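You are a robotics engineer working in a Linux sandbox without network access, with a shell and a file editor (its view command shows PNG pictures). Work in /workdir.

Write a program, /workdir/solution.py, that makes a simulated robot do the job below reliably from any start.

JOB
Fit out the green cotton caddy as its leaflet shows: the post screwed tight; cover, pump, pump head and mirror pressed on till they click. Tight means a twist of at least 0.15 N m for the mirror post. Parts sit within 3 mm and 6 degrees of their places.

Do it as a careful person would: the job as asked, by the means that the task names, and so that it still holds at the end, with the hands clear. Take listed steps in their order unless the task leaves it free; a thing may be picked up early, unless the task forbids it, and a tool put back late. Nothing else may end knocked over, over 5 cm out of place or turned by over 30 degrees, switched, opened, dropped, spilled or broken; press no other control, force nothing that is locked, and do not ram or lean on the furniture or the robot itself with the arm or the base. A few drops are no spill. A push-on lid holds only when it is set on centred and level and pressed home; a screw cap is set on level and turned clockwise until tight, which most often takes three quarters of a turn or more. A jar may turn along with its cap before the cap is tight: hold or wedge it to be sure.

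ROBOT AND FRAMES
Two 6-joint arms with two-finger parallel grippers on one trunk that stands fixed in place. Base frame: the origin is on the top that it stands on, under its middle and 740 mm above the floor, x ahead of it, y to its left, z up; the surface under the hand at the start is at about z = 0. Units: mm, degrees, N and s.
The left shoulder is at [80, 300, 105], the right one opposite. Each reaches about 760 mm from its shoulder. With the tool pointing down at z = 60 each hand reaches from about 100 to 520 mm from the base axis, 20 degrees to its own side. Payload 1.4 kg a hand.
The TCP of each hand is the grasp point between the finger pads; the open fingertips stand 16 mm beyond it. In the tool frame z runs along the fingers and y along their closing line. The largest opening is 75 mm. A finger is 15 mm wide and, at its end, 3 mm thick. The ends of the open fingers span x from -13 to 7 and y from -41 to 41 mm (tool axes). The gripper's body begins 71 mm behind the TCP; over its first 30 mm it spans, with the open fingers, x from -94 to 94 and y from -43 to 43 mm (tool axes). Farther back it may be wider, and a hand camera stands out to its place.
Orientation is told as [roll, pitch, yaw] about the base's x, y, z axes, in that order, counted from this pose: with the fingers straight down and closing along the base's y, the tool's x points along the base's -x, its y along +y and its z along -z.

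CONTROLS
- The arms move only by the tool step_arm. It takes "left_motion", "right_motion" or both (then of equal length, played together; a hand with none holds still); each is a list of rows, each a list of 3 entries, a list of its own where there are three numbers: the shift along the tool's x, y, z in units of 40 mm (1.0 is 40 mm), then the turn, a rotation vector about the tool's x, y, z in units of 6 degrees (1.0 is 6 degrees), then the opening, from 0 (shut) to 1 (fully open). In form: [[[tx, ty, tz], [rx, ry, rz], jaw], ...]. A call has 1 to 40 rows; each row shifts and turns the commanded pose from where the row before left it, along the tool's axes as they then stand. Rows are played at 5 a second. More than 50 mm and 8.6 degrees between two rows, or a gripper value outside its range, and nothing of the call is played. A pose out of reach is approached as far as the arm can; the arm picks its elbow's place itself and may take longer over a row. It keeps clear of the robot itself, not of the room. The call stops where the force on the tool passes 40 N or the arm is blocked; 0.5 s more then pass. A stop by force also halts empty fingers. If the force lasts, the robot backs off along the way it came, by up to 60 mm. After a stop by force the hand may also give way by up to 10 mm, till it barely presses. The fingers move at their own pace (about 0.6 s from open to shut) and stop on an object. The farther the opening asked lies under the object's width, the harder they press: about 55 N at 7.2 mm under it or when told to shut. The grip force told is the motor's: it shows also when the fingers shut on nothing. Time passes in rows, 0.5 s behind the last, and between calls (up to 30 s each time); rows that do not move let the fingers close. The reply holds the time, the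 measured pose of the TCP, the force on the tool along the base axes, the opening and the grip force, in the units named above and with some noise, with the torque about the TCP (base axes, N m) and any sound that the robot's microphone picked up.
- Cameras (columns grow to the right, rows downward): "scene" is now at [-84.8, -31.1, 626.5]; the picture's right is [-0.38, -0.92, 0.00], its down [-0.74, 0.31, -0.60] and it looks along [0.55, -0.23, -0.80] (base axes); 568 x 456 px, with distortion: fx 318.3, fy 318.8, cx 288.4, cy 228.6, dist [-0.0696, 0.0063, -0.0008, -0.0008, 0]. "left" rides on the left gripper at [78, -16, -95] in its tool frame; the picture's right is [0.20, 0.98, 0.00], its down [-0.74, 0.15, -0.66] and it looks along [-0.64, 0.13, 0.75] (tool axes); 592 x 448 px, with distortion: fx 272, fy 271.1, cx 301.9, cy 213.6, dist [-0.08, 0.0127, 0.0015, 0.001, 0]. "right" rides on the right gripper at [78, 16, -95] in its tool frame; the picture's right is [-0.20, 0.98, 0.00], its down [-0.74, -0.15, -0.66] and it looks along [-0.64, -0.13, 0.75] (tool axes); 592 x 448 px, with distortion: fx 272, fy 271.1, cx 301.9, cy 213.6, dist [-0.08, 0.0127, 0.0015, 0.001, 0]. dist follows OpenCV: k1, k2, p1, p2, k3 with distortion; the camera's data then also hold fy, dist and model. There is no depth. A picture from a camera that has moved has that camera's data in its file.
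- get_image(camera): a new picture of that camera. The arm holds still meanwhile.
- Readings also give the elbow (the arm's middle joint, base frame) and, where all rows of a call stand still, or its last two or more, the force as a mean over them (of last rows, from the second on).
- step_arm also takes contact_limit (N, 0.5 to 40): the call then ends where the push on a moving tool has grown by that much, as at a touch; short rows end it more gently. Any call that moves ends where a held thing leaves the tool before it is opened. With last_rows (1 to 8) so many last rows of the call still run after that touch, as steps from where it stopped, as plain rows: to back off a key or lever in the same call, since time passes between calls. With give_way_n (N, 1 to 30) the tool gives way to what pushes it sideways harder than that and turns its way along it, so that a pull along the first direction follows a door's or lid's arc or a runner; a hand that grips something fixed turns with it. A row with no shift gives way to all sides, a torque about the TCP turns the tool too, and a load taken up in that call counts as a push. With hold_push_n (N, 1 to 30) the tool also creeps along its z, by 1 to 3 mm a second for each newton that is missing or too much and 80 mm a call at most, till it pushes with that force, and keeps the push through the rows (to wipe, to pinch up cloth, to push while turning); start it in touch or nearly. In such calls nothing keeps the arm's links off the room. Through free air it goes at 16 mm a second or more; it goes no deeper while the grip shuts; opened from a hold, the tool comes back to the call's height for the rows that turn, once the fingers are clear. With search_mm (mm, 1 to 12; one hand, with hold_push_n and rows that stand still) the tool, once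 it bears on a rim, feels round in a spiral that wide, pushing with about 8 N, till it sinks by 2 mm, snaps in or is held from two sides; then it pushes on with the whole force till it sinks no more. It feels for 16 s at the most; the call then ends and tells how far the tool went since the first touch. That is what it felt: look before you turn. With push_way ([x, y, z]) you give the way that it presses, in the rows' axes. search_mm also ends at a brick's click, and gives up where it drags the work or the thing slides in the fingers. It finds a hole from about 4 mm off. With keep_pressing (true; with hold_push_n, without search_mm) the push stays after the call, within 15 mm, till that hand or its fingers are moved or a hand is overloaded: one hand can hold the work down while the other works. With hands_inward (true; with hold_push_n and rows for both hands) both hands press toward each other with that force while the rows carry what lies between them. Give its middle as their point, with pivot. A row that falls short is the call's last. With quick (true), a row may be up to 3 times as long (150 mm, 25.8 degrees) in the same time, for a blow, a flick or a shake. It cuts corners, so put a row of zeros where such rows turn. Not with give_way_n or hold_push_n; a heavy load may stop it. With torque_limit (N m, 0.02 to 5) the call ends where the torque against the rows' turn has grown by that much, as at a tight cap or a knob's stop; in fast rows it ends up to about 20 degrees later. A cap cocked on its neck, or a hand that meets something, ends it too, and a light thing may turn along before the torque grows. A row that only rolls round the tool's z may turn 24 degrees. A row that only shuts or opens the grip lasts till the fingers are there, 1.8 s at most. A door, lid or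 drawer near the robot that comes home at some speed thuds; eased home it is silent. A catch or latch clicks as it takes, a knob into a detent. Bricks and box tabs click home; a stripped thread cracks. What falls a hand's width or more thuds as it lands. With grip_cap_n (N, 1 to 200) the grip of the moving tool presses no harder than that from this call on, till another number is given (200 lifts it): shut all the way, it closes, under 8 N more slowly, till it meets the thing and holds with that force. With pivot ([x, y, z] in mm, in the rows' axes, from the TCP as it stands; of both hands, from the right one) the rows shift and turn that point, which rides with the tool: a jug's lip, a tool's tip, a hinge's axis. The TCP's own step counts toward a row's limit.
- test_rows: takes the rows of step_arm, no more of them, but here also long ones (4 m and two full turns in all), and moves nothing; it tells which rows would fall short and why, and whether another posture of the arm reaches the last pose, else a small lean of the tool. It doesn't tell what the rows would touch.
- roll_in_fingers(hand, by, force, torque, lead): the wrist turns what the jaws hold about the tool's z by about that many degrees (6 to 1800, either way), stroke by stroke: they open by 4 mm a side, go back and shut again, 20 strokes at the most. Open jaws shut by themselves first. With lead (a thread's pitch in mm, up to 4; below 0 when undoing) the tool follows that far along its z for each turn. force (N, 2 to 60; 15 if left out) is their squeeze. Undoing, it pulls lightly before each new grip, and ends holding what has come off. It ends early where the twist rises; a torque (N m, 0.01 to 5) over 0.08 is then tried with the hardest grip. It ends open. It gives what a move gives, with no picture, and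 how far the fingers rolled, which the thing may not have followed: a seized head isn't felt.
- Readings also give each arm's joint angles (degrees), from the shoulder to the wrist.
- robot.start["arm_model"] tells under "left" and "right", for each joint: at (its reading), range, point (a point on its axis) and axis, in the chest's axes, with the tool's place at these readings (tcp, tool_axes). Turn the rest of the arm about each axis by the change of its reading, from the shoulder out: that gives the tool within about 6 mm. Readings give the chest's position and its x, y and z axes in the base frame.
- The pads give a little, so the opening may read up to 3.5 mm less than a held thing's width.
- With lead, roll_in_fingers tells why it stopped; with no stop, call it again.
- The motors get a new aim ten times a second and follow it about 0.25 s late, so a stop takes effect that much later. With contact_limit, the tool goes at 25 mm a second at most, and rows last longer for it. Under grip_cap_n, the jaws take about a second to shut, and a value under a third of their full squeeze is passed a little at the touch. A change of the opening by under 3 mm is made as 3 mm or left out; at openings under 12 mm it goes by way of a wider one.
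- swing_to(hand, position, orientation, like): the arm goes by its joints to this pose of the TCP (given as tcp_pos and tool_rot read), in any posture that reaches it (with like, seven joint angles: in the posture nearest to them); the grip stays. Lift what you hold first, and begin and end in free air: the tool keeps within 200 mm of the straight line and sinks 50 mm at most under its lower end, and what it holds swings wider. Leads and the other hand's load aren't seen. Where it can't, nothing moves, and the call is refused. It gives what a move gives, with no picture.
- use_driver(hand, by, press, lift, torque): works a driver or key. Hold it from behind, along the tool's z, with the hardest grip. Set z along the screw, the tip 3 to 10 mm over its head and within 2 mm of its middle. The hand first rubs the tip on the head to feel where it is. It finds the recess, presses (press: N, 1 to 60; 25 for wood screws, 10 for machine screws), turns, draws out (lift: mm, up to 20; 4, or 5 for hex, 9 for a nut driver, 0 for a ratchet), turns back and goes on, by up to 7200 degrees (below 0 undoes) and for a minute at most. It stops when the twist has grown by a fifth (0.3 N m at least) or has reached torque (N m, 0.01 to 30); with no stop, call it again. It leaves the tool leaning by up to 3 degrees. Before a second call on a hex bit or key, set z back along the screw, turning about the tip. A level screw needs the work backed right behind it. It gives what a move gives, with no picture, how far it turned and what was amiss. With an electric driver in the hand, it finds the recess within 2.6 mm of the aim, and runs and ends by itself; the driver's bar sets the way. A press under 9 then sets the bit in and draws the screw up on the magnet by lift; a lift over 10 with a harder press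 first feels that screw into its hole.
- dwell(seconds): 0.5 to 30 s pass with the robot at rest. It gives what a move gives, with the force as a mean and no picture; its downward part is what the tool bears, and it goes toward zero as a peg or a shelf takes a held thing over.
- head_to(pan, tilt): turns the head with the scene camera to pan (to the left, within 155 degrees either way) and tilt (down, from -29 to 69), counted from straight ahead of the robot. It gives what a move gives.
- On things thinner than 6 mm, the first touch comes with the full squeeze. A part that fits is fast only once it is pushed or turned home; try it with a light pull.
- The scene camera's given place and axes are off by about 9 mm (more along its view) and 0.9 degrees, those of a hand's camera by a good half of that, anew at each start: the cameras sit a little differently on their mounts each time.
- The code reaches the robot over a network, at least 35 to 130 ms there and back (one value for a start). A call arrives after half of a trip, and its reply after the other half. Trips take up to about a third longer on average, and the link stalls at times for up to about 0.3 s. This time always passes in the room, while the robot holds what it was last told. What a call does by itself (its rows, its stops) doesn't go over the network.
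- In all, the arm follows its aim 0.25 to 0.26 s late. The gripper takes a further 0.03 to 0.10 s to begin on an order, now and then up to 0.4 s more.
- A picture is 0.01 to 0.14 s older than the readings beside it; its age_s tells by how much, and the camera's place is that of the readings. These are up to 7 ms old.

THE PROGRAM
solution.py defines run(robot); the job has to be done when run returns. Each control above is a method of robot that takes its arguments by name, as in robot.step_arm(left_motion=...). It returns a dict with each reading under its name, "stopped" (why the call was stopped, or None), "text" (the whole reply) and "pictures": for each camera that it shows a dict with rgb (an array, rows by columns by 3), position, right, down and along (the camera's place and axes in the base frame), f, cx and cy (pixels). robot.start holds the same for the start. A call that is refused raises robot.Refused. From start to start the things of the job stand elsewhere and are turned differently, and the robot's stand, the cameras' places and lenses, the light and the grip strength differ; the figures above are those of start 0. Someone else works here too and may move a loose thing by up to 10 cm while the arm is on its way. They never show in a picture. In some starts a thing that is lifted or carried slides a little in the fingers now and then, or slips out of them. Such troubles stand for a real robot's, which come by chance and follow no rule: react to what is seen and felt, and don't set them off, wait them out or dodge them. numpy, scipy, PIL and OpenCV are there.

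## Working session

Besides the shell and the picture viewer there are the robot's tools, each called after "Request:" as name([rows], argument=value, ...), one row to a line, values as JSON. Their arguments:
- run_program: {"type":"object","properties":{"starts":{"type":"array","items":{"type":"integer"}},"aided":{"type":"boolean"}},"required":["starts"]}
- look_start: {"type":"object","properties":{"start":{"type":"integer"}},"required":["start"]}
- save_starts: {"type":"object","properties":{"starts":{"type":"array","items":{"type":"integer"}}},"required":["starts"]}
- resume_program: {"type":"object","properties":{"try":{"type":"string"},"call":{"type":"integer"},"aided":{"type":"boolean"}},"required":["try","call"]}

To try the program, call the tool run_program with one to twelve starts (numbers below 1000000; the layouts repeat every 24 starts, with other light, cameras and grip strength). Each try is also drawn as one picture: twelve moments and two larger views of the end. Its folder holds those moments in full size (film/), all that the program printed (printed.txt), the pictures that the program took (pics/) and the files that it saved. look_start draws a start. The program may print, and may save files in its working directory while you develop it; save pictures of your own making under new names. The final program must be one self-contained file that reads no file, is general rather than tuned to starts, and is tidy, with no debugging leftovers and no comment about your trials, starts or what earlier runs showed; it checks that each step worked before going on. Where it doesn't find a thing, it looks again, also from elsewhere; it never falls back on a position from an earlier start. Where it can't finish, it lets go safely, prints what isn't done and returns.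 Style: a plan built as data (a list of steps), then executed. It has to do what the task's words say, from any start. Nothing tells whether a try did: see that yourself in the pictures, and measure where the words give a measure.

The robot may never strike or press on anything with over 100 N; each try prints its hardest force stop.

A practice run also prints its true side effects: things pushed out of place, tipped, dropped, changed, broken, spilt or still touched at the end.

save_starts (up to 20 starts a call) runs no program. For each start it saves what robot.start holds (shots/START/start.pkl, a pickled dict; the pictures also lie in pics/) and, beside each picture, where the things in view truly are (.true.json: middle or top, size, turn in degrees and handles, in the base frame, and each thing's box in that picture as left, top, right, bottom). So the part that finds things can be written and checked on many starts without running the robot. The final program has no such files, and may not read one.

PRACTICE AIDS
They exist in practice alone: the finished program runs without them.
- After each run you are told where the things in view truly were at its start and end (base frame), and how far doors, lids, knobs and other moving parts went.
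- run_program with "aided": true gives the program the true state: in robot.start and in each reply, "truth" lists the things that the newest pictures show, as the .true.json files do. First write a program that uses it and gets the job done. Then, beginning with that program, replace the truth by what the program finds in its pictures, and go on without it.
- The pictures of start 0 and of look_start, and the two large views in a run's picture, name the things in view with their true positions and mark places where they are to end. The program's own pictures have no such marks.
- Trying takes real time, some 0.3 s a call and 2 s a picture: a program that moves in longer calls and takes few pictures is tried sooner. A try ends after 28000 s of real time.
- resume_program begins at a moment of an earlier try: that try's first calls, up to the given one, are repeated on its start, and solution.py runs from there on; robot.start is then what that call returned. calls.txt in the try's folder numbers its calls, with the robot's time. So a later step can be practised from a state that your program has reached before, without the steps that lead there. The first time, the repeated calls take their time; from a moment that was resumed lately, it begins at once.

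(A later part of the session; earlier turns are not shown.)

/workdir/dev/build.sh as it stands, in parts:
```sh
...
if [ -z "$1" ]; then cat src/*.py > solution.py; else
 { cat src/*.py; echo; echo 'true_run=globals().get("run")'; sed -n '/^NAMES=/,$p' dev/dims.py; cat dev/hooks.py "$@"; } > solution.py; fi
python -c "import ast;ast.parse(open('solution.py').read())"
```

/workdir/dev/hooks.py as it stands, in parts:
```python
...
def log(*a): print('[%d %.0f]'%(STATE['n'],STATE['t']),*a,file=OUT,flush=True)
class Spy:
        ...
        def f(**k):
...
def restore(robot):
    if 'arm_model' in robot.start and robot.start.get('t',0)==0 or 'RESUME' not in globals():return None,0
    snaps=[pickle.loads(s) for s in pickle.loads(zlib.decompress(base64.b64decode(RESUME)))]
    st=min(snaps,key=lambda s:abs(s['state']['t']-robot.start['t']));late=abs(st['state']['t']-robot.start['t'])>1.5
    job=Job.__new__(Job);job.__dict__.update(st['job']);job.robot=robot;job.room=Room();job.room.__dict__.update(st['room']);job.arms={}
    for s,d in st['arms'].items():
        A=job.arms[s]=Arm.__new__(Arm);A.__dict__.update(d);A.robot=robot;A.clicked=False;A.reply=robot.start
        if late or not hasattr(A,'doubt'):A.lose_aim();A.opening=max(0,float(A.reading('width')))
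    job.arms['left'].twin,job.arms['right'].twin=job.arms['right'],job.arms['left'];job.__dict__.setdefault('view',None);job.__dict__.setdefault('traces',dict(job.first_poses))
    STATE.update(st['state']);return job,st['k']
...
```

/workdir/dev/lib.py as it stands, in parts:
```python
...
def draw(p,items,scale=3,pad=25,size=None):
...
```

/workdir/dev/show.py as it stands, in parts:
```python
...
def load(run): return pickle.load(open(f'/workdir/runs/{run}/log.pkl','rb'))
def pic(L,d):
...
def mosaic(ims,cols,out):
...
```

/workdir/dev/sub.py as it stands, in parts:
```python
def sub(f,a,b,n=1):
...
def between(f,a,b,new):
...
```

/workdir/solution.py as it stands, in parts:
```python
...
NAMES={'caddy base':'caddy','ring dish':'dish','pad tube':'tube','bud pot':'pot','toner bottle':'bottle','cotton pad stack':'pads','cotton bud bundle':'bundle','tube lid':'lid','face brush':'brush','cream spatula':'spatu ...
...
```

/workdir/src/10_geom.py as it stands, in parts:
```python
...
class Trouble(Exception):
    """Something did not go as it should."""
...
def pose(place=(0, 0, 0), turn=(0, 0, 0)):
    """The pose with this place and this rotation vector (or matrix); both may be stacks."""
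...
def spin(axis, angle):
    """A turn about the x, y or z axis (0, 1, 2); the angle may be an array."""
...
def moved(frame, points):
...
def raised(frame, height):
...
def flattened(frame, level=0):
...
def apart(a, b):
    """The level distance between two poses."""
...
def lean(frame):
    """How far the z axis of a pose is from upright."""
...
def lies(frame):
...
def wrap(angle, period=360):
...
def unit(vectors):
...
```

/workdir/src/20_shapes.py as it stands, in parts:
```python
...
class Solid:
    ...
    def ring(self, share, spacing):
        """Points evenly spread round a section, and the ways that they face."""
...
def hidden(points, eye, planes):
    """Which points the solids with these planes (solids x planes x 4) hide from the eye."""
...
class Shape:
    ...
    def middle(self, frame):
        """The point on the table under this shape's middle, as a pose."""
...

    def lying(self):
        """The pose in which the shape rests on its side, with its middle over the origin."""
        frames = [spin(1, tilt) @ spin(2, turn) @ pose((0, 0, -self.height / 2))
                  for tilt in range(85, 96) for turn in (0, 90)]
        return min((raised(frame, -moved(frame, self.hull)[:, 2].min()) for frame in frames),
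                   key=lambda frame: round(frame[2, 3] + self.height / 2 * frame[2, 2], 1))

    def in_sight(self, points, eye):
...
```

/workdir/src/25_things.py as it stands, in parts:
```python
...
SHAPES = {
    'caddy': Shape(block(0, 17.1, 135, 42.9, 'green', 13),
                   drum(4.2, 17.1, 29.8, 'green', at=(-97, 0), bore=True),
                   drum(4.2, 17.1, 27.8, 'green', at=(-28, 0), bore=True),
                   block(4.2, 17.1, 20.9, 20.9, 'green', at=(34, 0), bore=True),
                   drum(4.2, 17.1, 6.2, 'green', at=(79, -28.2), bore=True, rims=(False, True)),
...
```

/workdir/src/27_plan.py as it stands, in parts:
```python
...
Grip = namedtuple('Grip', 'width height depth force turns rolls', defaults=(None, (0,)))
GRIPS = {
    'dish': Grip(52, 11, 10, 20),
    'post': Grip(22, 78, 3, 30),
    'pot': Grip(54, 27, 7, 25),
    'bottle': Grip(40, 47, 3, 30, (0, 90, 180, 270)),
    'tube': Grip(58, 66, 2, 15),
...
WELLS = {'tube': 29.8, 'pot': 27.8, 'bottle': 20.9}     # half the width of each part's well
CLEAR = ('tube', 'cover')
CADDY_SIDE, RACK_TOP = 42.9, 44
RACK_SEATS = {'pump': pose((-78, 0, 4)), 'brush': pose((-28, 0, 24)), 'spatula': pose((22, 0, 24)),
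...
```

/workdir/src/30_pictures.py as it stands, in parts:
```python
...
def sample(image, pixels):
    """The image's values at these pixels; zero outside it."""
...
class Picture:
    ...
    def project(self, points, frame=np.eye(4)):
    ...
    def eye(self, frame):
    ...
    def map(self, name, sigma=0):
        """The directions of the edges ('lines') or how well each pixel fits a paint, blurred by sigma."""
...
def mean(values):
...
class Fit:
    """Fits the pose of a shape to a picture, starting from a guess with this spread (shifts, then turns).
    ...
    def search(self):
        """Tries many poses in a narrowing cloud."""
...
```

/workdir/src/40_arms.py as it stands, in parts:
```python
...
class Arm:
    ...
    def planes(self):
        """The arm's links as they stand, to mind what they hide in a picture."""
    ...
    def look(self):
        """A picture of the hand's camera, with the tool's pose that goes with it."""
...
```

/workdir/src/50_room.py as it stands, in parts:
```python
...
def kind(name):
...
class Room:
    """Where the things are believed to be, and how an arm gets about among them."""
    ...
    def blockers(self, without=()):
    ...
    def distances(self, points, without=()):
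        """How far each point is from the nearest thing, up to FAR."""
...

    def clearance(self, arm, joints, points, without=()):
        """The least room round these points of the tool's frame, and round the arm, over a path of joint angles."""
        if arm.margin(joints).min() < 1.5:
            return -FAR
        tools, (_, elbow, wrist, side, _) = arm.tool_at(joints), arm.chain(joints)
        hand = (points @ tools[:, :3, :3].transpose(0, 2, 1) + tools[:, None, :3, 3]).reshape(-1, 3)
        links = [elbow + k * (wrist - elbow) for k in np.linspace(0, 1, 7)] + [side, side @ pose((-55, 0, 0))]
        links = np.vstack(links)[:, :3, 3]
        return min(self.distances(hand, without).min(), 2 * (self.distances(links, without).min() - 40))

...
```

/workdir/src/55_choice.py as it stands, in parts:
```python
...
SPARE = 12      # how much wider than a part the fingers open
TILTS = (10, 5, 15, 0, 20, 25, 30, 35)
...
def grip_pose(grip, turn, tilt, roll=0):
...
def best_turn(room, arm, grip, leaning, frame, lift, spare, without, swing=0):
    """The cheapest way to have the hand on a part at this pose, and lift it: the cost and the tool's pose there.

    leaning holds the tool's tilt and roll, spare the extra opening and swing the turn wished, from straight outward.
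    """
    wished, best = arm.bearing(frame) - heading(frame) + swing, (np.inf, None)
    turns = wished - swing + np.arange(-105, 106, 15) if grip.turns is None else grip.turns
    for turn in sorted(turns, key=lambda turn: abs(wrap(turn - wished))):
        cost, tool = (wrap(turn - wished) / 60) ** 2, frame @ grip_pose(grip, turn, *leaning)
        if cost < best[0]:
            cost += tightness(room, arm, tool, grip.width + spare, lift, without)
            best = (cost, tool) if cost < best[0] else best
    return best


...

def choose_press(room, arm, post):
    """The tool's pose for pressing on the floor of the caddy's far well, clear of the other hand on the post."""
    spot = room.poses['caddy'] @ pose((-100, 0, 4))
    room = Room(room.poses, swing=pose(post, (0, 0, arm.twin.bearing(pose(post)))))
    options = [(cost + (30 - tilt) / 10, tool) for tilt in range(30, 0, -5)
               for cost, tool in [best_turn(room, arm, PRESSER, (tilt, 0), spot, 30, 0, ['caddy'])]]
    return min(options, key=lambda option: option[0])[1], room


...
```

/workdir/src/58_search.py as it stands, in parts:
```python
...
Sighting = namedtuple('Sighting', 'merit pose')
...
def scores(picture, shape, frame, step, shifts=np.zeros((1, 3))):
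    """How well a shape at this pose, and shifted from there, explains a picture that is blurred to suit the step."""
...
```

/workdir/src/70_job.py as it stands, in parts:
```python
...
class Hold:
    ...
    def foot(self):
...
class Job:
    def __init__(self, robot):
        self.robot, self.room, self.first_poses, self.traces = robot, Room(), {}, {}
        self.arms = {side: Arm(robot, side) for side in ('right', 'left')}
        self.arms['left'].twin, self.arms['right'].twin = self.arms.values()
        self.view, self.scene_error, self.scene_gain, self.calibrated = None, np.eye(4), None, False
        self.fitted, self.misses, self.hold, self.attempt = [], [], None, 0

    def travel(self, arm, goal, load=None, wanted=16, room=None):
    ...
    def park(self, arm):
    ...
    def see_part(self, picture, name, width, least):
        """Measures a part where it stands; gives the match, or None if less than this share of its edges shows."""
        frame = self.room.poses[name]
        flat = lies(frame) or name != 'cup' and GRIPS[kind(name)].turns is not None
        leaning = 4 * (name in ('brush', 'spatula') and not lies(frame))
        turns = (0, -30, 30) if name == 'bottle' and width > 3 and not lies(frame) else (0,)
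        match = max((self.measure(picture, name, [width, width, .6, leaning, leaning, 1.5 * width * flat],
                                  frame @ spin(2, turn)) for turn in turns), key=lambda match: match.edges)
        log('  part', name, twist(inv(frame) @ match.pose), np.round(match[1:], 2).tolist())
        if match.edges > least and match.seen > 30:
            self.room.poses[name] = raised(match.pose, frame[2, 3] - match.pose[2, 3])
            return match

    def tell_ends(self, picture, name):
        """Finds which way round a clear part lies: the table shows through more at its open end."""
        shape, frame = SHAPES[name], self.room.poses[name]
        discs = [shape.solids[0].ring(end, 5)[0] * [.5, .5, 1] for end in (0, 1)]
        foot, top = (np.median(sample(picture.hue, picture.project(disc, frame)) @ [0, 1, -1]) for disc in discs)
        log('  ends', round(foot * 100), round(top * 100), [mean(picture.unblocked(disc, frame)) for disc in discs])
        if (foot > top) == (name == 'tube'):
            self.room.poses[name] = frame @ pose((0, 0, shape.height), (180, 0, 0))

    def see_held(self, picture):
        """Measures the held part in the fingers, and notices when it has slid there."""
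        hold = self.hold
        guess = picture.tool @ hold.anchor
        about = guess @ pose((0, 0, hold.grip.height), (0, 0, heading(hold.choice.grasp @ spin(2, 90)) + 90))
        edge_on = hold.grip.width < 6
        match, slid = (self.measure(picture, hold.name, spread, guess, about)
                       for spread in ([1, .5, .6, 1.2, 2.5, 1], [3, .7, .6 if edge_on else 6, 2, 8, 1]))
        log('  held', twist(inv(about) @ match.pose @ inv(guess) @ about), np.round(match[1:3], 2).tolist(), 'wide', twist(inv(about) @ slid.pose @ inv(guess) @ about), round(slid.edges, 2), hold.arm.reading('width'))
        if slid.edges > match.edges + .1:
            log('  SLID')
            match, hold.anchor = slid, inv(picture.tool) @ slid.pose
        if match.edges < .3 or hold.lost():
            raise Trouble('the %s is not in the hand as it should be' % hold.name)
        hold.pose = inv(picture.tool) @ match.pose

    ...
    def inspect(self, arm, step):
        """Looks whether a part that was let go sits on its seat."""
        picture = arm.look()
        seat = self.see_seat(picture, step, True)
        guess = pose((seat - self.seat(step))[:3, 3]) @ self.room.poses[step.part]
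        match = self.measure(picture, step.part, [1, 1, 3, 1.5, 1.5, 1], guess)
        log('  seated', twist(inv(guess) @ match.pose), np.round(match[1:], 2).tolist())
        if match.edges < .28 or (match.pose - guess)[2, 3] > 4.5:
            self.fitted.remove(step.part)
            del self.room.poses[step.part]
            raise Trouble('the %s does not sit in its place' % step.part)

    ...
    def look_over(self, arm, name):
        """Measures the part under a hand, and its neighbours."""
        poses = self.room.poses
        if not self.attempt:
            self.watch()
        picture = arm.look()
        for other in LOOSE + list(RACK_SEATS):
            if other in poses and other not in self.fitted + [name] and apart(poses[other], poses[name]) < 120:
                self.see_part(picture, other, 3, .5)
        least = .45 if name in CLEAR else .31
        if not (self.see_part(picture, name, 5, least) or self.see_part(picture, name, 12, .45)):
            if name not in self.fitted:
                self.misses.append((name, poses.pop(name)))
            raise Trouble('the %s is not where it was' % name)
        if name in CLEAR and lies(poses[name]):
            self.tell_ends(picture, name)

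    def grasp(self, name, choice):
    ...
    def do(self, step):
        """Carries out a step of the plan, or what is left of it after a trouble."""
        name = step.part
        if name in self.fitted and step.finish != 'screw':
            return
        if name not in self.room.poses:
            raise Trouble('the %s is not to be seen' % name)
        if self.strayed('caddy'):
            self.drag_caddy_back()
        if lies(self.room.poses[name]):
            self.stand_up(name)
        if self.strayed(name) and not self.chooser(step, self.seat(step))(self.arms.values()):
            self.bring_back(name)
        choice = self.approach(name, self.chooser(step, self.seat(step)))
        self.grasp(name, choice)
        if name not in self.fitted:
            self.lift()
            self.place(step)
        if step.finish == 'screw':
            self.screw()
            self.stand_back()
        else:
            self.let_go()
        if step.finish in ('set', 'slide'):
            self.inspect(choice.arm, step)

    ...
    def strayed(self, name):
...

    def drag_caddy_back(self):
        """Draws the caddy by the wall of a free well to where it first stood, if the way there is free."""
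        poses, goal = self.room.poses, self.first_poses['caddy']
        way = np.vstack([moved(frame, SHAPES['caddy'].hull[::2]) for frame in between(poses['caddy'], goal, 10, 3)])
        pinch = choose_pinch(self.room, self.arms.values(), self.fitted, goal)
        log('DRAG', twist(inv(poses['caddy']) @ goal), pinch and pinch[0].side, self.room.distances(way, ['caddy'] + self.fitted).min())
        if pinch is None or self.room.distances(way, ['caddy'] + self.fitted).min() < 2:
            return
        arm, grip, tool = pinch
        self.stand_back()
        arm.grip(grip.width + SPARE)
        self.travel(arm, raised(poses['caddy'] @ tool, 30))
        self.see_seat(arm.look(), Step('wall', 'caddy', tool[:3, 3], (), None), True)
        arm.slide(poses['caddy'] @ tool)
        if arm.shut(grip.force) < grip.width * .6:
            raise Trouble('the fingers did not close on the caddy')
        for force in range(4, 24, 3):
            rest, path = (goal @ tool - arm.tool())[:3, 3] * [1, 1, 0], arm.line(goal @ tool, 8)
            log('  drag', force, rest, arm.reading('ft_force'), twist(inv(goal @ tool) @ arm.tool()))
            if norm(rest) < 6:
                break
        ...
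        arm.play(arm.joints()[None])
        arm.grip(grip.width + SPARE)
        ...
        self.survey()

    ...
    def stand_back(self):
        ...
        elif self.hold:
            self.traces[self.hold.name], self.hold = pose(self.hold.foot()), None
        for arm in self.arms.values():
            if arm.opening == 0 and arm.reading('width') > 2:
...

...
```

View /workdir/v/s.png

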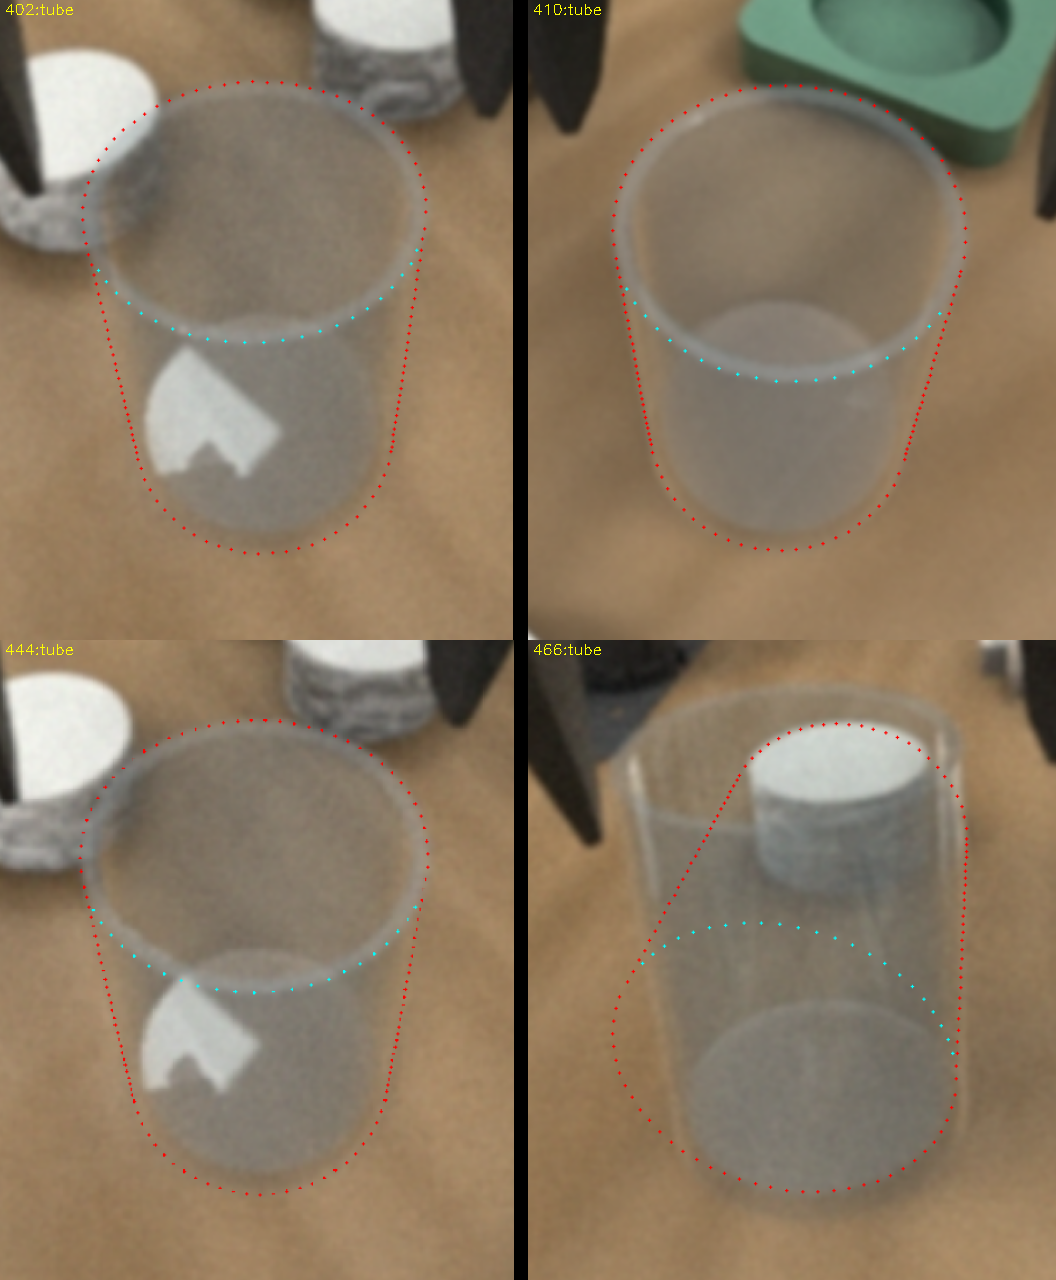

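```bash
cd /workdir; cat > /tmp/e.py <<'E'
exec(open('/workdir/dev/sub.py').read())
sub('src/20_shapes.py','''    def lying(self):
        """The pose in which the shape rests on its side, with its middle over the origin."""
        frames = [spin(1, tilt) @ spin(2, turn) @ pose((0, 0, -self.height / 2))
                  for tilt in range(85, 96) for turn in (0, 90)]
        return min((raised(frame, -moved(frame, self.hull)[:, 2].min()) for frame in frames),
                   key=lambda frame: round(frame[2, 3] + self.height / 2 * frame[2, 2], 1))
''','''    def bottom(self, frame):
        return moved(frame, self.hull)[:, 2].min()

    def tipped(self, tilt):
        """The pose in which the shape touches the table at this tilt, with its middle over the origin."""
        frame = spin(1, tilt) @ pose((0, 0, -self.height / 2))
        return raised(frame, -self.bottom(frame))

    def lying(self):
        return min(map(self.tipped, range(85, 96)), key=lambda frame: moved(frame, self.hull)[:, 2].mean())
''')
open('/workdir/src/58_search.py','a').write('''def sight_fallen(picture, room, name, guess):
    """How a part rests that has fallen near this pose: upright, leaning or lying. None if it does not show there."""
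    shape, found = SHAPES[kind(name)], []
    spot, spread = shape.middle(guess), [10, 10, 4, 10, 10, 20 * (name != 'cup' and bool(GRIPS[kind(name)].turns))]
    rests = [spin(2, turn) @ rest for rest, step in ((np.eye(4), 60), (shape.tipped(28), 45), (shape.lying(), 30))
             for turn in range(0, 360, step)]
    for frame in [guess] + [room.on_top(spot @ rest, name) for rest in rests]:
        match = Fit(picture, shape, frame, spread, frame @ pose((0, 0, shape.height / 2))).match()
        if match.edges > .35 and match.share > .45 and shape.bottom(match.pose) > -8:
            found.append(Sighting(scores(picture, shape, match.pose, 2)[0] + match.edges, match.pose))
    return found
''')
sub('src/50_room.py','''    def clearance(self, arm''','''    def on_top(self, frame, name):
        """A part's pose, raised till the part is clear of the other things."""
        while self.distances(moved(frame, SHAPES[kind(name)].hull), [name]).min() < -6:
            frame = raised(frame, 4)
        return frame

    def clearance(self, arm''')
E
python /tmp/e.py; cat dev/lib.py | head -40; for r in runs/*/; do c=$(grep -c "DROPPED\|left the tool" $r/out.txt 2>/dev/null); [ "$c" != "0" ] && echo -n "$r:$c "; done
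```

```text
import glob,pickle,sys,time
for _f in sorted(glob.glob('/workdir/src/*.py'))+['/workdir/dev/dims.py']: exec(compile(open(_f).read(),_f,'exec'))
from sheet import sheet
np.set_printoptions(precision=2,suppress=True,linewidth=200)
def camT(d):
    u,_,v=np.linalg.svd(np.array([d['right'],d['down'],d['along']]).T);return pose(d['position'],u@v)
def draw(p,items,scale=3,pad=25,size=None):
    im=cv2.resize(np.clip(p.rgb[:,:,::-1]*1.15,0,255).astype(np.uint8),None,fx=scale,fy=scale,interpolation=cv2.INTER_CUBIC);U=[]
    for sh,T in items:
        w=p.edges(sh,T);ok=p.unblocked(w.points,T);U.append(w.pixels[ok])
        for u,o in zip(w.pixels[ok],w.outline[ok]):cv2.circle(im,tuple(((u+.5)*scale).astype(int)),1,(0,0,255) if o else (255,255,0),-1)
    U=np.vstack(U)
    if len(U) and pad:
        a=np.maximum(0,(U.min(0)-pad)*scale).astype(int);b=((U.max(0)+pad)*scale).astype(int);im=im[a[1]:b[1],a[0]:b[0]]
    if size:
        k=size/max(im.shape[:2]);im=cv2.resize(im,None,fx=k,fy=k,interpolation=cv2.INTER_AREA)
    return im[::-1,::-1].copy() if p.rgb.shape[1]==592 else im
runs/019_start5/:1 runs/024_start33/:1 runs/025_start34/:1 runs/025_start38/:1 runs/025_start48/:1 runs/029_start24/:1 runs/029_start5/:1 runs/031_start5/:1 runs/034_start55/:6 runs/035_start59/:6 runs/036_start55/:4 runs/038_start59/:4 runs/040_start82/:5 runs/041_start87/:4 runs/042_start88/:5 
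```

```bash
cd /workdir/dev; cat > f1.py <<'E'
from show import *
import re
ims=[];runs=sys.argv[1].split(',')
for run in [r.split('/')[-1] for k in runs for r in glob.glob(f'/workdir/runs/{k}_*')]:
    L=load(run);lines=open(f'/workdir/runs/{run}/out.txt').read().split('\n');part=None;todo=[]
    for l in lines:
        m=re.search(r'DROPPED (\w+( \d(?= \d+ \d+ \[))?)',l)
        if m:part=m[1]
        if 'RESULT' in l:part=None
        if part and 'STEP' in l:fresh=True
        m=part and re.match(r'\[(\d+) \d+\]   part %s \['%part,l)
        if m and fresh:todo.append((int(m[1]),part));fresh=False
    for n,part in todo:
        F=[f for f in L['fits'] if f['n']==n and f['name']==kind(part)];f=F[0]
        if part.startswith('pads'):f=F[-1]
        p=pic(L,f['pics'][0]);C=[g for g in L['fits'] if g['name']=='caddy' and g['n']<=n and g['pics'][0]['tool'] is not None]
        room=Room(caddy=flattened(C[-1]['match'][0])) if C else Room()
        t0=time.time();found=sorted(sight_fallen(p,room,part,f['guess']),key=lambda s:-s.merit);sh=SHAPES[kind(part)]
        tr=[(t['centre'],t['tilt']) for t in p.truth if NAMES.get(t['name'])==kind(part)]
        best=found[0] if found else None
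        other=[s for s in found if s.pose[:3,2]@best.pose[:3,2]<.9]
        print(run,n,part,'true',tr,'guess',round(lean(f['guess'])),'|',best and (round(float(best.merit),2),round(lean(best.pose)),round(float(sh.bottom(best.pose)),1),moved(best.pose,np.array([0,0,sh.height/2])).round()),'next',other and (round(float(other[0].merit),2),round(lean(other[0].pose))),'%.0fs'%(time.time()-t0),flush=True)
        if best:
            im=np.ascontiguousarray(draw(p,[(sh,best.pose)],3,25,250));cv2.putText(im,'%s %d'%(run[:3],n),(4,14),0,.5,(0,255,255));ims.append(im)
mosaic(ims,6,sys.argv[2])
E
(python f1.py 040,041,042 a.png > /tmp/a.txt 2>&1 &  python f1.py 034,035,036,038 b.png > /tmp/b.txt 2>&1; wait); cat /tmp/a.txt /tmp/b.txt | sed 's/_start[0-9]*//; s/array//; s/\.0//g' | cut -c1-170
```

```text
040 125 dish true [([355, -111, 7], 0)] guess 0 | (2.32, 1, -0.6, ([ 349., -112.,    6.])) next [] 6s
040 175 post true [([191, -126, 49], 0)] guess 0 | (1.95, 0, -1.2, ([ 186., -128.,   47.])) next [] 5s
040 317 pot true [([326, -14, 30], 30)] guess 90 | (1.73, 30, -1.4, ([320., -17.,  29.])) next [] 9s
040 333 pot true [([326, -14, 30], 30)] guess 90 | (1.68, 29, -0.1, ([320., -17.,  30.])) next (1.1, 95) 8s
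040 377 bottle true [([482, 175, 35], 0)] guess 0 | (24, 1, -2.5, ([478., 173.,  32.])) next (1.42, 86) 7s
040 428 tube true [([169, 53, 39], 0)] guess 0 | (2.22, 0, -0.5, ([163.,  50.,  38.])) next (1.72, 41) 6s
041 176 post true [([304, -301, 49], 0)] guess 0 | (1.78, 0, -3.6, ([ 309., -290.,   44.])) next (1.57, 30) 5s
041 313 pot true [([431, -122, 20], 0)] guess 0 | (1.58, 1, -0.6, ([ 434., -110.,   19.])) next [] 12s
041 444 tube true [([194, 45, 39], 0)] guess 0 | (1.56, 3, -5.1, ([199.,  59.,  35.])) next (0.87, 73) 9s
041 466 tube true [([194, 45, 39], 0)] guess 90 | (1.78, 2, -3.3, ([194.,  64.,  36.])) next (1.21, 91) 9s
041 488 tube true [([194, 45, 39], 0)] guess 90 | (1.78, 2, -2.7, ([195.,  63.,  37.])) next (1.26, 88) 9s
042 124 dish true [([442, -68, 7], 0)] guess 0 | (2.33, 1, -1.8, ([446., -53.,   5.])) next [] 6s
042 172 post true [([305, -171, 49], 0)] guess 0 | (2.1, 1, -1.7, ([ 308., -155.,   46.])) next (1.53, 31) 6s
042 307 pot true [([471, 0, 20], 0)] guess 0 | (1.76, 0, -0.5, ([477.,  11.,  19.])) next [] 6s
042 357 bottle true [([386, -4, 20], 90)] guess 90 | (2.24, 94, -5.3, ([398.,  21.,  16.])) next (22, 86) 7s
042 383 bottle true [([391, -10, 20], 90)] guess 90 | (2.23, 91, -2.1, ([397.,   2.,  18.])) next (1.79, 90) 11s
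042 407 bottle true [([476, 5, 35], 180)] guess 0 | (1.84, 105, 18.7, ([485.,  22.,  44.])) next (1.75, 2) 8s
042 437 bottle true [([476, 5, 35], 180)] guess 0 | (1.83, 105, 14.6, ([487.,  24.,  40.])) next (1.75, 2) 10s
042 452 bottle true [([476, 5, 35], 180)] guess 90 | (1.88, 12, 1, ([490.,  17.,  39.])) next (1.56, 89) 9s
042 481 tube true [([287, 129, 39], 0)] guess 0 | (2.21, 0, 0.3, ([296., 142.,  39.])) next (1.85, 43) 7s
034 353 pads 1 true [([290, 232, 15], 0), ([379, 225, 15], 0)] guess 0 | (2.54, 0, -1.2, ([297., 217.,  13.])) next (21, 31) 6s
034 401 pads 2 true [([285, 50, 24], 0), ([239, 114, 15], 0)] guess 0 | (2.53, 0, -1.1, ([247.,  99.,  14.])) next [] 5s
034 455 bundle true [([489, 83, 36], 0)] guess 0 | (1.36, 2, -2.2, ([499.,  72.,  34.])) next [] 8s
034 546 cover true [([377, -52, 27], 90)] guess 90 | (2.3, 90, -0.2, ([386., -63.,  26.])) next (2.3, 90) 8s
034 573 cover true [([380, -97, 27], 90)] guess 90 | (1.78, 92, -2.2, ([ 391., -110.,   25.])) next (1.77, 88) 9s
034 597 cover true [([468, -104, 27], 0)] guess 0 | (27, 0, -0.7, ([ 479., -114.,   26.])) next (1.18, 91) 8s
034 659 head true [([361, -89, 11], 0)] guess 0 | (1.93, 1, -0.2, ([ 371., -101.,   10.])) next [] 4s
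034 710 lid true [([283, 182, 14], 0)] guess 0 | (2.26, 0, -1.5, ([291., 168.,  12.])) next [] 4s
035 343 pads 1 true [([241, 181, 15], 0), ([367, 222, 15], 0)] guess 0 | (2.55, 0, -0.7, ([233., 176.,  14.])) next (1.87, 31) 7s
035 391 pads 2 true [([273, 38, 24], 0), ([212, 166, 15], 0)] guess 0 | (2.55, 0, -0.8, ([204., 160.,  14.])) next (23, 41) 7s
035 437 bundle true [([364, -31, 36], 0)] guess 0 | (1.43, 2, -1.6, ([361., -31.,  35.])) next [] 8s
035 524 cover true [([398, -61, 27], 0)] guess 0 | (2.33, 0, -1.8, ([394., -61.,  25.])) next (1.21, 90) 7s
035 579 head true [([380, -122, 11], 0)] guess 0 | (22, 0, -0.3, ([ 378., -121.,   10.])) next (1.65, 77) 3s
035 630 lid true [([257, 102, 23], 26)] guess 95 | (2.14, 25, -1.8, ([249.,  98.,  21.])) next (1.75, 23) 6s
035 643 lid true [([257, 102, 23], 26)] guess 95 | (2.14, 25, -1.8, ([249.,  98.,  21.])) next (1.78, 24) 6s
035 656 lid true [([257, 102, 23], 26)] guess 0 | (1.68, 25, -1.7, ([250., 100.,  21.])) next [] 8s
035 670 lid true [([257, 102, 23], 26)] guess 0 | (1.88, 25, -0.8, ([250.,  97.,  22.])) next [] 10s
036 450 pump true [([327, -168, 35], 0)] guess 85 | (1.86, 1, -1.4, ([ 340., -182.,   33.])) next (1.49, 43) 4s
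036 473 pump true [([327, -168, 35], 0)] guess 85 | (1.75, 1, -1.6, ([ 340., -180.,   33.])) next (1.38, 36) 4s
036 1035 mirror true [([449, -285, 33], 116)] guess 0 | None next [] 6s
038 436 pump true [([222, -147, 54], 0)] guess 0 | (25, 0, 17.3, ([ 222., -150.,   52.])) next (0.89, 92) 6s
038 460 pump true [([222, -147, 54], 0)] guess 0 | (23, 0, 17, ([ 223., -150.,   51.])) next [] 3s
038 505 pump true [([222, -147, 54], 0)] guess 85 | None next [] 6s
038 528 pump true [([222, -147, 54], 0)] guess 85 | None next [] 6s
038 693 spatula true [([328, -395, 2], 90)] guess 90 | (1.91, 98, -6.5, ([ 331., -396.,    5.])) next (1.55, 89) 5s
038 726 spatula true [([222, -169, 59], 179)] guess 0 | (2.23, 3, -1.9, ([ 225., -167.,   42.])) next (23, 55) 4s
038 748 spatula true [([222, -170, 59], 177)] guess 0 | (2.11, 5, 0.3, ([ 222., -175.,   45.])) next (1.19, 29) 2s
038 803 brush true [([234, -251, 9], 87)] guess 87 | (1.3, 14, -1.7, ([ 274., -232.,   52.])) next (1.19, 89) 2s
038 826 brush true [([234, -251, 9], 87)] guess 87 | (1.2, 92, 2.5, ([ 275., -241.,   15.])) next (0.94, 11) 2s
038 850 brush true [([234, -251, 9], 87)] guess 87 | (1.2, 95, -1.5, ([ 276., -241.,   14.])) next [] 2s
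```

View /workdir/v/a.png

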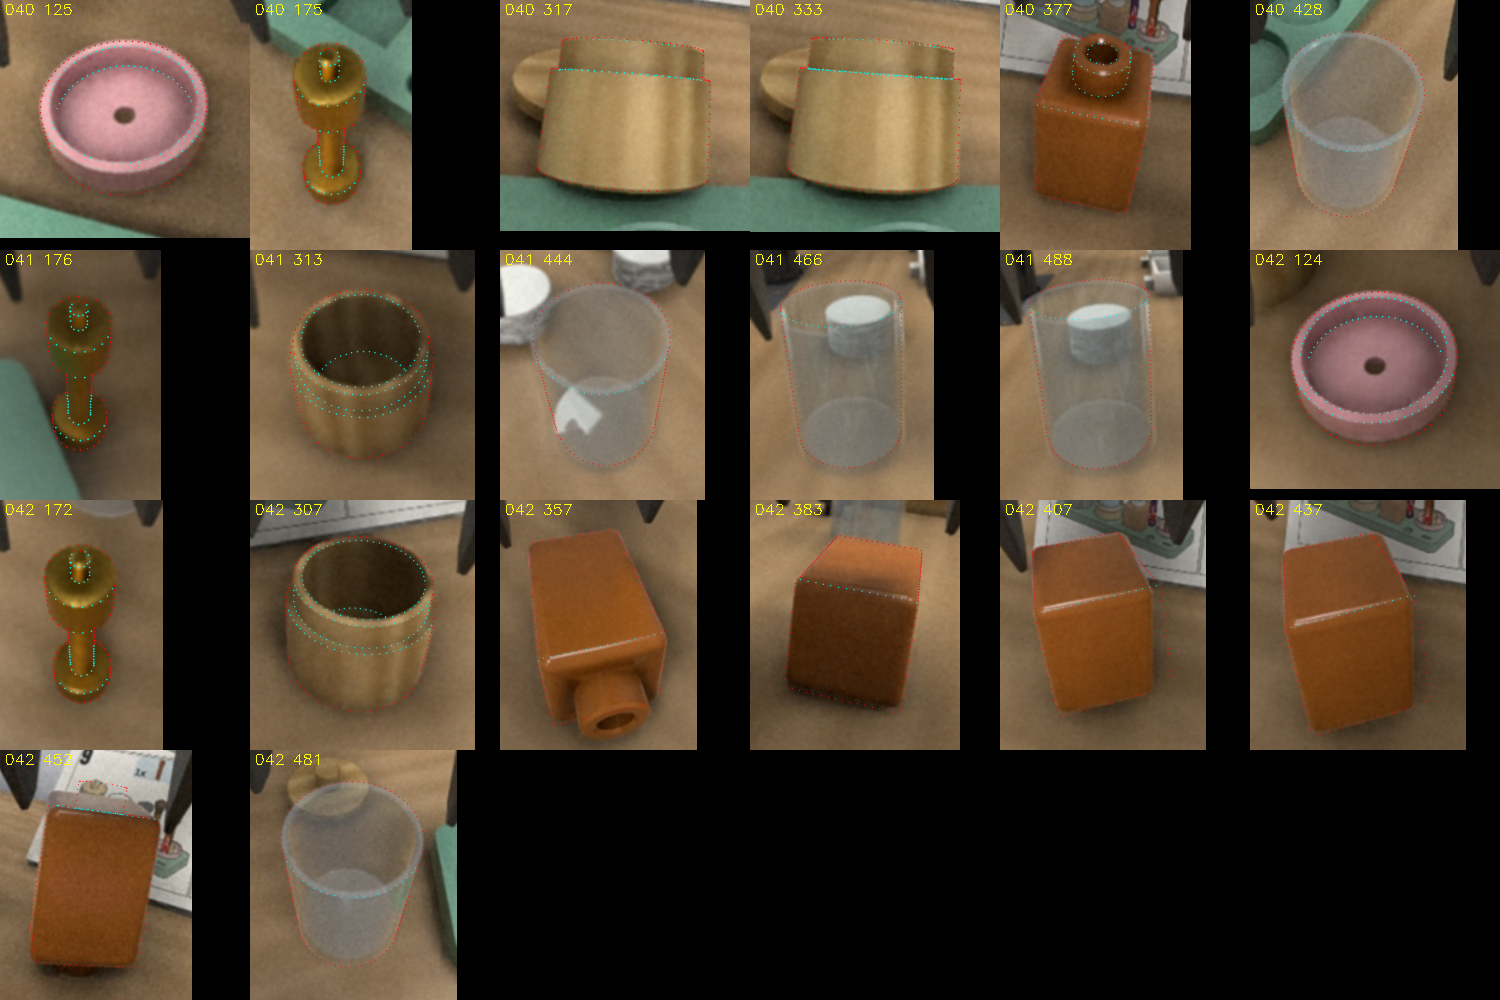

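```bash
cd /workdir; grep -n "def stand_up" -A22 src/70_job.py; grep -n "def do" -A26 src/70_job.py; cat > /tmp/e.py <<'E'
exec(open('/workdir/dev/sub.py').read())
f='src/70_job.py'
between('src/58_search.py','def sight_fallen',None,'''def sight_fallen(picture, room, name, guess):
    """The sightings of a part that has fallen near this pose: upright, leaning or lying."""
    shape, found = SHAPES[kind(name)], []
    spread = [10, 10, 4, 10, 10, 20 * bool(GRIPS[kind(name)].turns)]
    rests = [spin(2, turn) @ rest for rest, step in ((np.eye(4), 60), (shape.tipped(28), 45), (shape.lying(), 30))
             for turn in range(0, 360, step)]
    for frame in [guess] + [room.on_top(shape.middle(guess) @ rest, name) for rest in rests]:
        match = Fit(picture, shape, frame, spread, frame @ pose((0, 0, shape.height / 2))).match()
        frame = flattened(match.pose, match.pose[2, 3]) if lean(match.pose) < 7 else match.pose
        gap = min((shape.bottom(frame) - level for level in (0, CADDY_TOP, shape.bottom(guess))), key=abs)
        sight, merit = (frame - picture.camera)[:3, 3], scores(picture, shape, match.pose, 2)[0] + match.edges
        if merit > 1.2 and match.edges > .35 and match.share > .45 and shape.bottom(frame) > -8:
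            frame = pose(-gap * (abs(gap) < 8) * sight / sight[2]) @ frame
            found.append(Sighting(merit, right_way_round(picture, name, frame) if lies(frame) else frame))
    return found


def right_way_round(picture, name, frame):
    """A lying part's pose, turned end for end if its outline has misled.

    The table shows through a clear part more at its open end, and the bottle's neck stands out from its body.
    """
    shape, eye = SHAPES[kind(name)], picture.camera[:3, 3]
    frames = frame, frame @ pose((0, 0, shape.solids[0].high[0]), (180, 0, 0))

    def see_through(frame):
        end = shape.solids[0].ring(int(name == 'tube'), 5)[0] * [.5, .5, 1]
        return np.median(sample(picture.hue, picture.project(end, frame)) @ [0, 1, -1])

    def neck(frame):
        points = moved(frame, shape.solids[1].ring(.8, 3)[0] * [.8, .8, 1])
        points = points[~hidden(points + 300 * unit(points - eye), eye, shape.planes[:1] @ inv(frame))]
        return (sample(picture.map('amber'), picture.project(points)) - .5).sum()

    evidence = {'tube': see_through, 'cover': see_through, 'bottle': neck}
    return max(frames, key=evidence[name]) if name in evidence else frame
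''')
sub('src/27_plan.py',"CLEAR = ('tube', 'cover')\nCADDY_SIDE, RACK_TOP = 42.9, 44","CADDY_SIDE, CADDY_TOP, RACK_TOP = 42.9, 17.1, 44")
between(f,"    def tell_ends","    def see_held","")
sub(f,"""        if name in CLEAR and lies(poses[name]):
            self.tell_ends(picture, name)
""","")
sub(f,"""        least = .45 if name in CLEAR else .31
        if not (self.see_part(picture, name, 5, least) or""","""        if not (self.see_part(picture, name, 5, .31) or""")
sub(f,"leaning = 4 * (name in ('brush', 'spatula') and not lies(frame))","leaning = 4 * (not lies(frame) and (name in ('brush', 'spatula') or lean(frame) > 7))")
sub(f,"self.fitted, self.misses, self.hold, self.attempt = [], [], None, 0","self.fitted, self.fallen, self.misses, self.hold, self.attempt = [], [], [], None, 0")
sub(f,"""            self.traces[self.hold.name], self.hold = pose(self.hold.foot()), None
""","""            self.fallen.append(self.hold.name)
            self.traces[self.hold.name], self.hold = pose(self.hold.foot()), None
""")
sub(f,"""            self.fitted.remove(step.part)
""","""            self.fitted.remove(step.part)
            self.fallen.append(step.part)
""")
sub(f,"""        if name not in self.room.poses:
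            raise Trouble('the %s is not to be seen' % name)
        if self.strayed('caddy'):
            self.drag_caddy_back()
""","""        if self.strayed('caddy'):
            self.drag_caddy_back()
        if name not in self.fitted and self.may_have_fallen(name):
            self.find_fallen(name)
        if name not in self.room.poses:
            raise Trouble('the %s is not to be seen' % name)
""")
sub(f,"""    def drag_caddy_back(self):
""","""    def may_have_fallen(self, name):
        poses = self.room.poses
        return name in self.traces and (name in self.fallen or self.attempt > 1 or lies(poses.get(name, np.eye(4))))

    def find_fallen(self, name):
        \"\"\"Finds how a part rests by looking at it closely: where the survey saw it, and where it was before.\"\"\"
        poses, shape, found = self.room.poses, SHAPES[kind(name)], []
        guesses, trace = [poses[name]] if name in poses else [], flattened(shape.middle(self.traces[name]))
        for guess in guesses + [trace] * all(apart(shape.middle(guess), trace) > 15 for guess in guesses):
            arm, tool = choose_view(self.room, self.arms.values(), name, shape.middle(guess))
            if arm is not None:
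                self.park(arm.twin)
                arm.grip(75)
                self.travel(arm, tool)
                picture = arm.look()
                picture.blockers = np.vstack([picture.own, self.room.blockers([name])])
                found += sight_fallen(picture, self.room, name, guess)
                log('  FALLEN', guess[:3, 3], round(lean(guess)), [(round(float(s.merit), 2), s.pose[:3, 3].round(), round(lean(s.pose))) for s in sorted(found, key=lambda s: -s.merit)[:2]])
        self.misses += [(name, poses.pop(name)) for _ in guesses]
        if found:
            poses[name] = self.traces[name] = max(found, key=lambda sighting: sighting.merit).pose

    def drag_caddy_back(self):
""")
sub('src/55_choice.py',"""        cost, tool = (wrap(turn - wished) / 60) ** 2, frame @ grip_pose(grip, turn, *leaning)
""","""        tool = frame @ grip_pose(grip, turn, *leaning)
        cost = (wrap(turn - wished) / 60) ** 2 + (10 * tool[2, 1]) ** 2 * (lean(frame) > 7)
""")
sub('src/55_choice.py',"""def choose_press(""",'''def choose_view(room, arms, name, spot):
    """The arm and the tool's pose for looking down at a part near this spot."""
    grip, options = Grip(63, SHAPES[kind(name)].height + CADDY_TOP, 35, 0), [(np.inf, None, None)]
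    for arm, tilt in product(arms, TILTS):
        cost, tool = best_turn(room, arm, grip, (tilt, 0), spot, 0, SPARE, [name])
        options.append((cost + tilt / 10 + apart(spot, arm.foot) / 200, arm, tool))
    return min(options, key=lambda option: option[0])[1:]


def choose_press(''')
sub('dev/hooks.py',"job.__dict__.setdefault('view',None)","job.__dict__.setdefault('view',None);job.__dict__.setdefault('fallen',[])")
E
python /tmp/e.py; python dev/final.py
```

```text
549:    def stand_up(self, name):
550-        """Stands a part that lies on its side up again, where it is or where a part has stood before."""
551-        spots = [SHAPES[kind(name)].middle(self.room.poses[name])]
552-        spots += [flattened(self.first_poses[other]) for other in [name] + self.fitted if other in LOOSE]
553-        for _ in range(3):
554-            self.shift(name, lambda arms: choose_righting(self.room, arms, name, spots))
555-            if not lies(self.room.poses[name]):
556-                return
557-        raise Trouble('the %s cannot be stood up' % name)
558-
559-    def shift(self, name, chooser):
560-        """Brings a part to another pose on the table."""
561-        choice = self.approach(name, chooser)
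562-        self.grasp(name, choice)
563-        self.lift()
564-        self.put_down(self.hold.seated(choice.goal))
565-
566-    def put_down(self, home):
567-        """Sets the held part down at this pose."""
568-        hold, arm, lift = self.hold, self.hold.arm, lift_from(home)
569-        self.travel(arm, raised(home @ inv(hold.pose), lift), hold.load(), wanted=12)
570-        hold.home = home
571-        with suppress(Trouble):
484:    def do(self, step):
485-        """Carries out a step of the plan, or what is left of it after a trouble."""
486-        name = step.part
487-        if name in self.fitted and step.finish != 'screw':
488-            return
489-        if name not in self.room.poses:
490-            raise Trouble('the %s is not to be seen' % name)
491-        if self.strayed('caddy'):
492-            self.drag_caddy_back()
493-        if lies(self.room.poses[name]):
494-            self.stand_up(name)
495-        if self.strayed(name) and not self.chooser(step, self.seat(step))(self.arms.values()):
496-            self.bring_back(name)
497-        choice = self.approach(name, self.chooser(step, self.seat(step)))
498-        self.grasp(name, choice)
499-        if name not in self.fitted:
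500-            self.lift()
501-            self.place(step)
502-        if step.finish == 'screw':
503-            self.screw()
504-            self.stand_back()
505-        else:
506-            self.let_go()
507-        if step.finish in ('set', 'slide'):
508-            self.inspect(choice.arm, step)
509-
510-    # ---- when something goes wrong
1924 lines
used once ['run']
unknown set()
```

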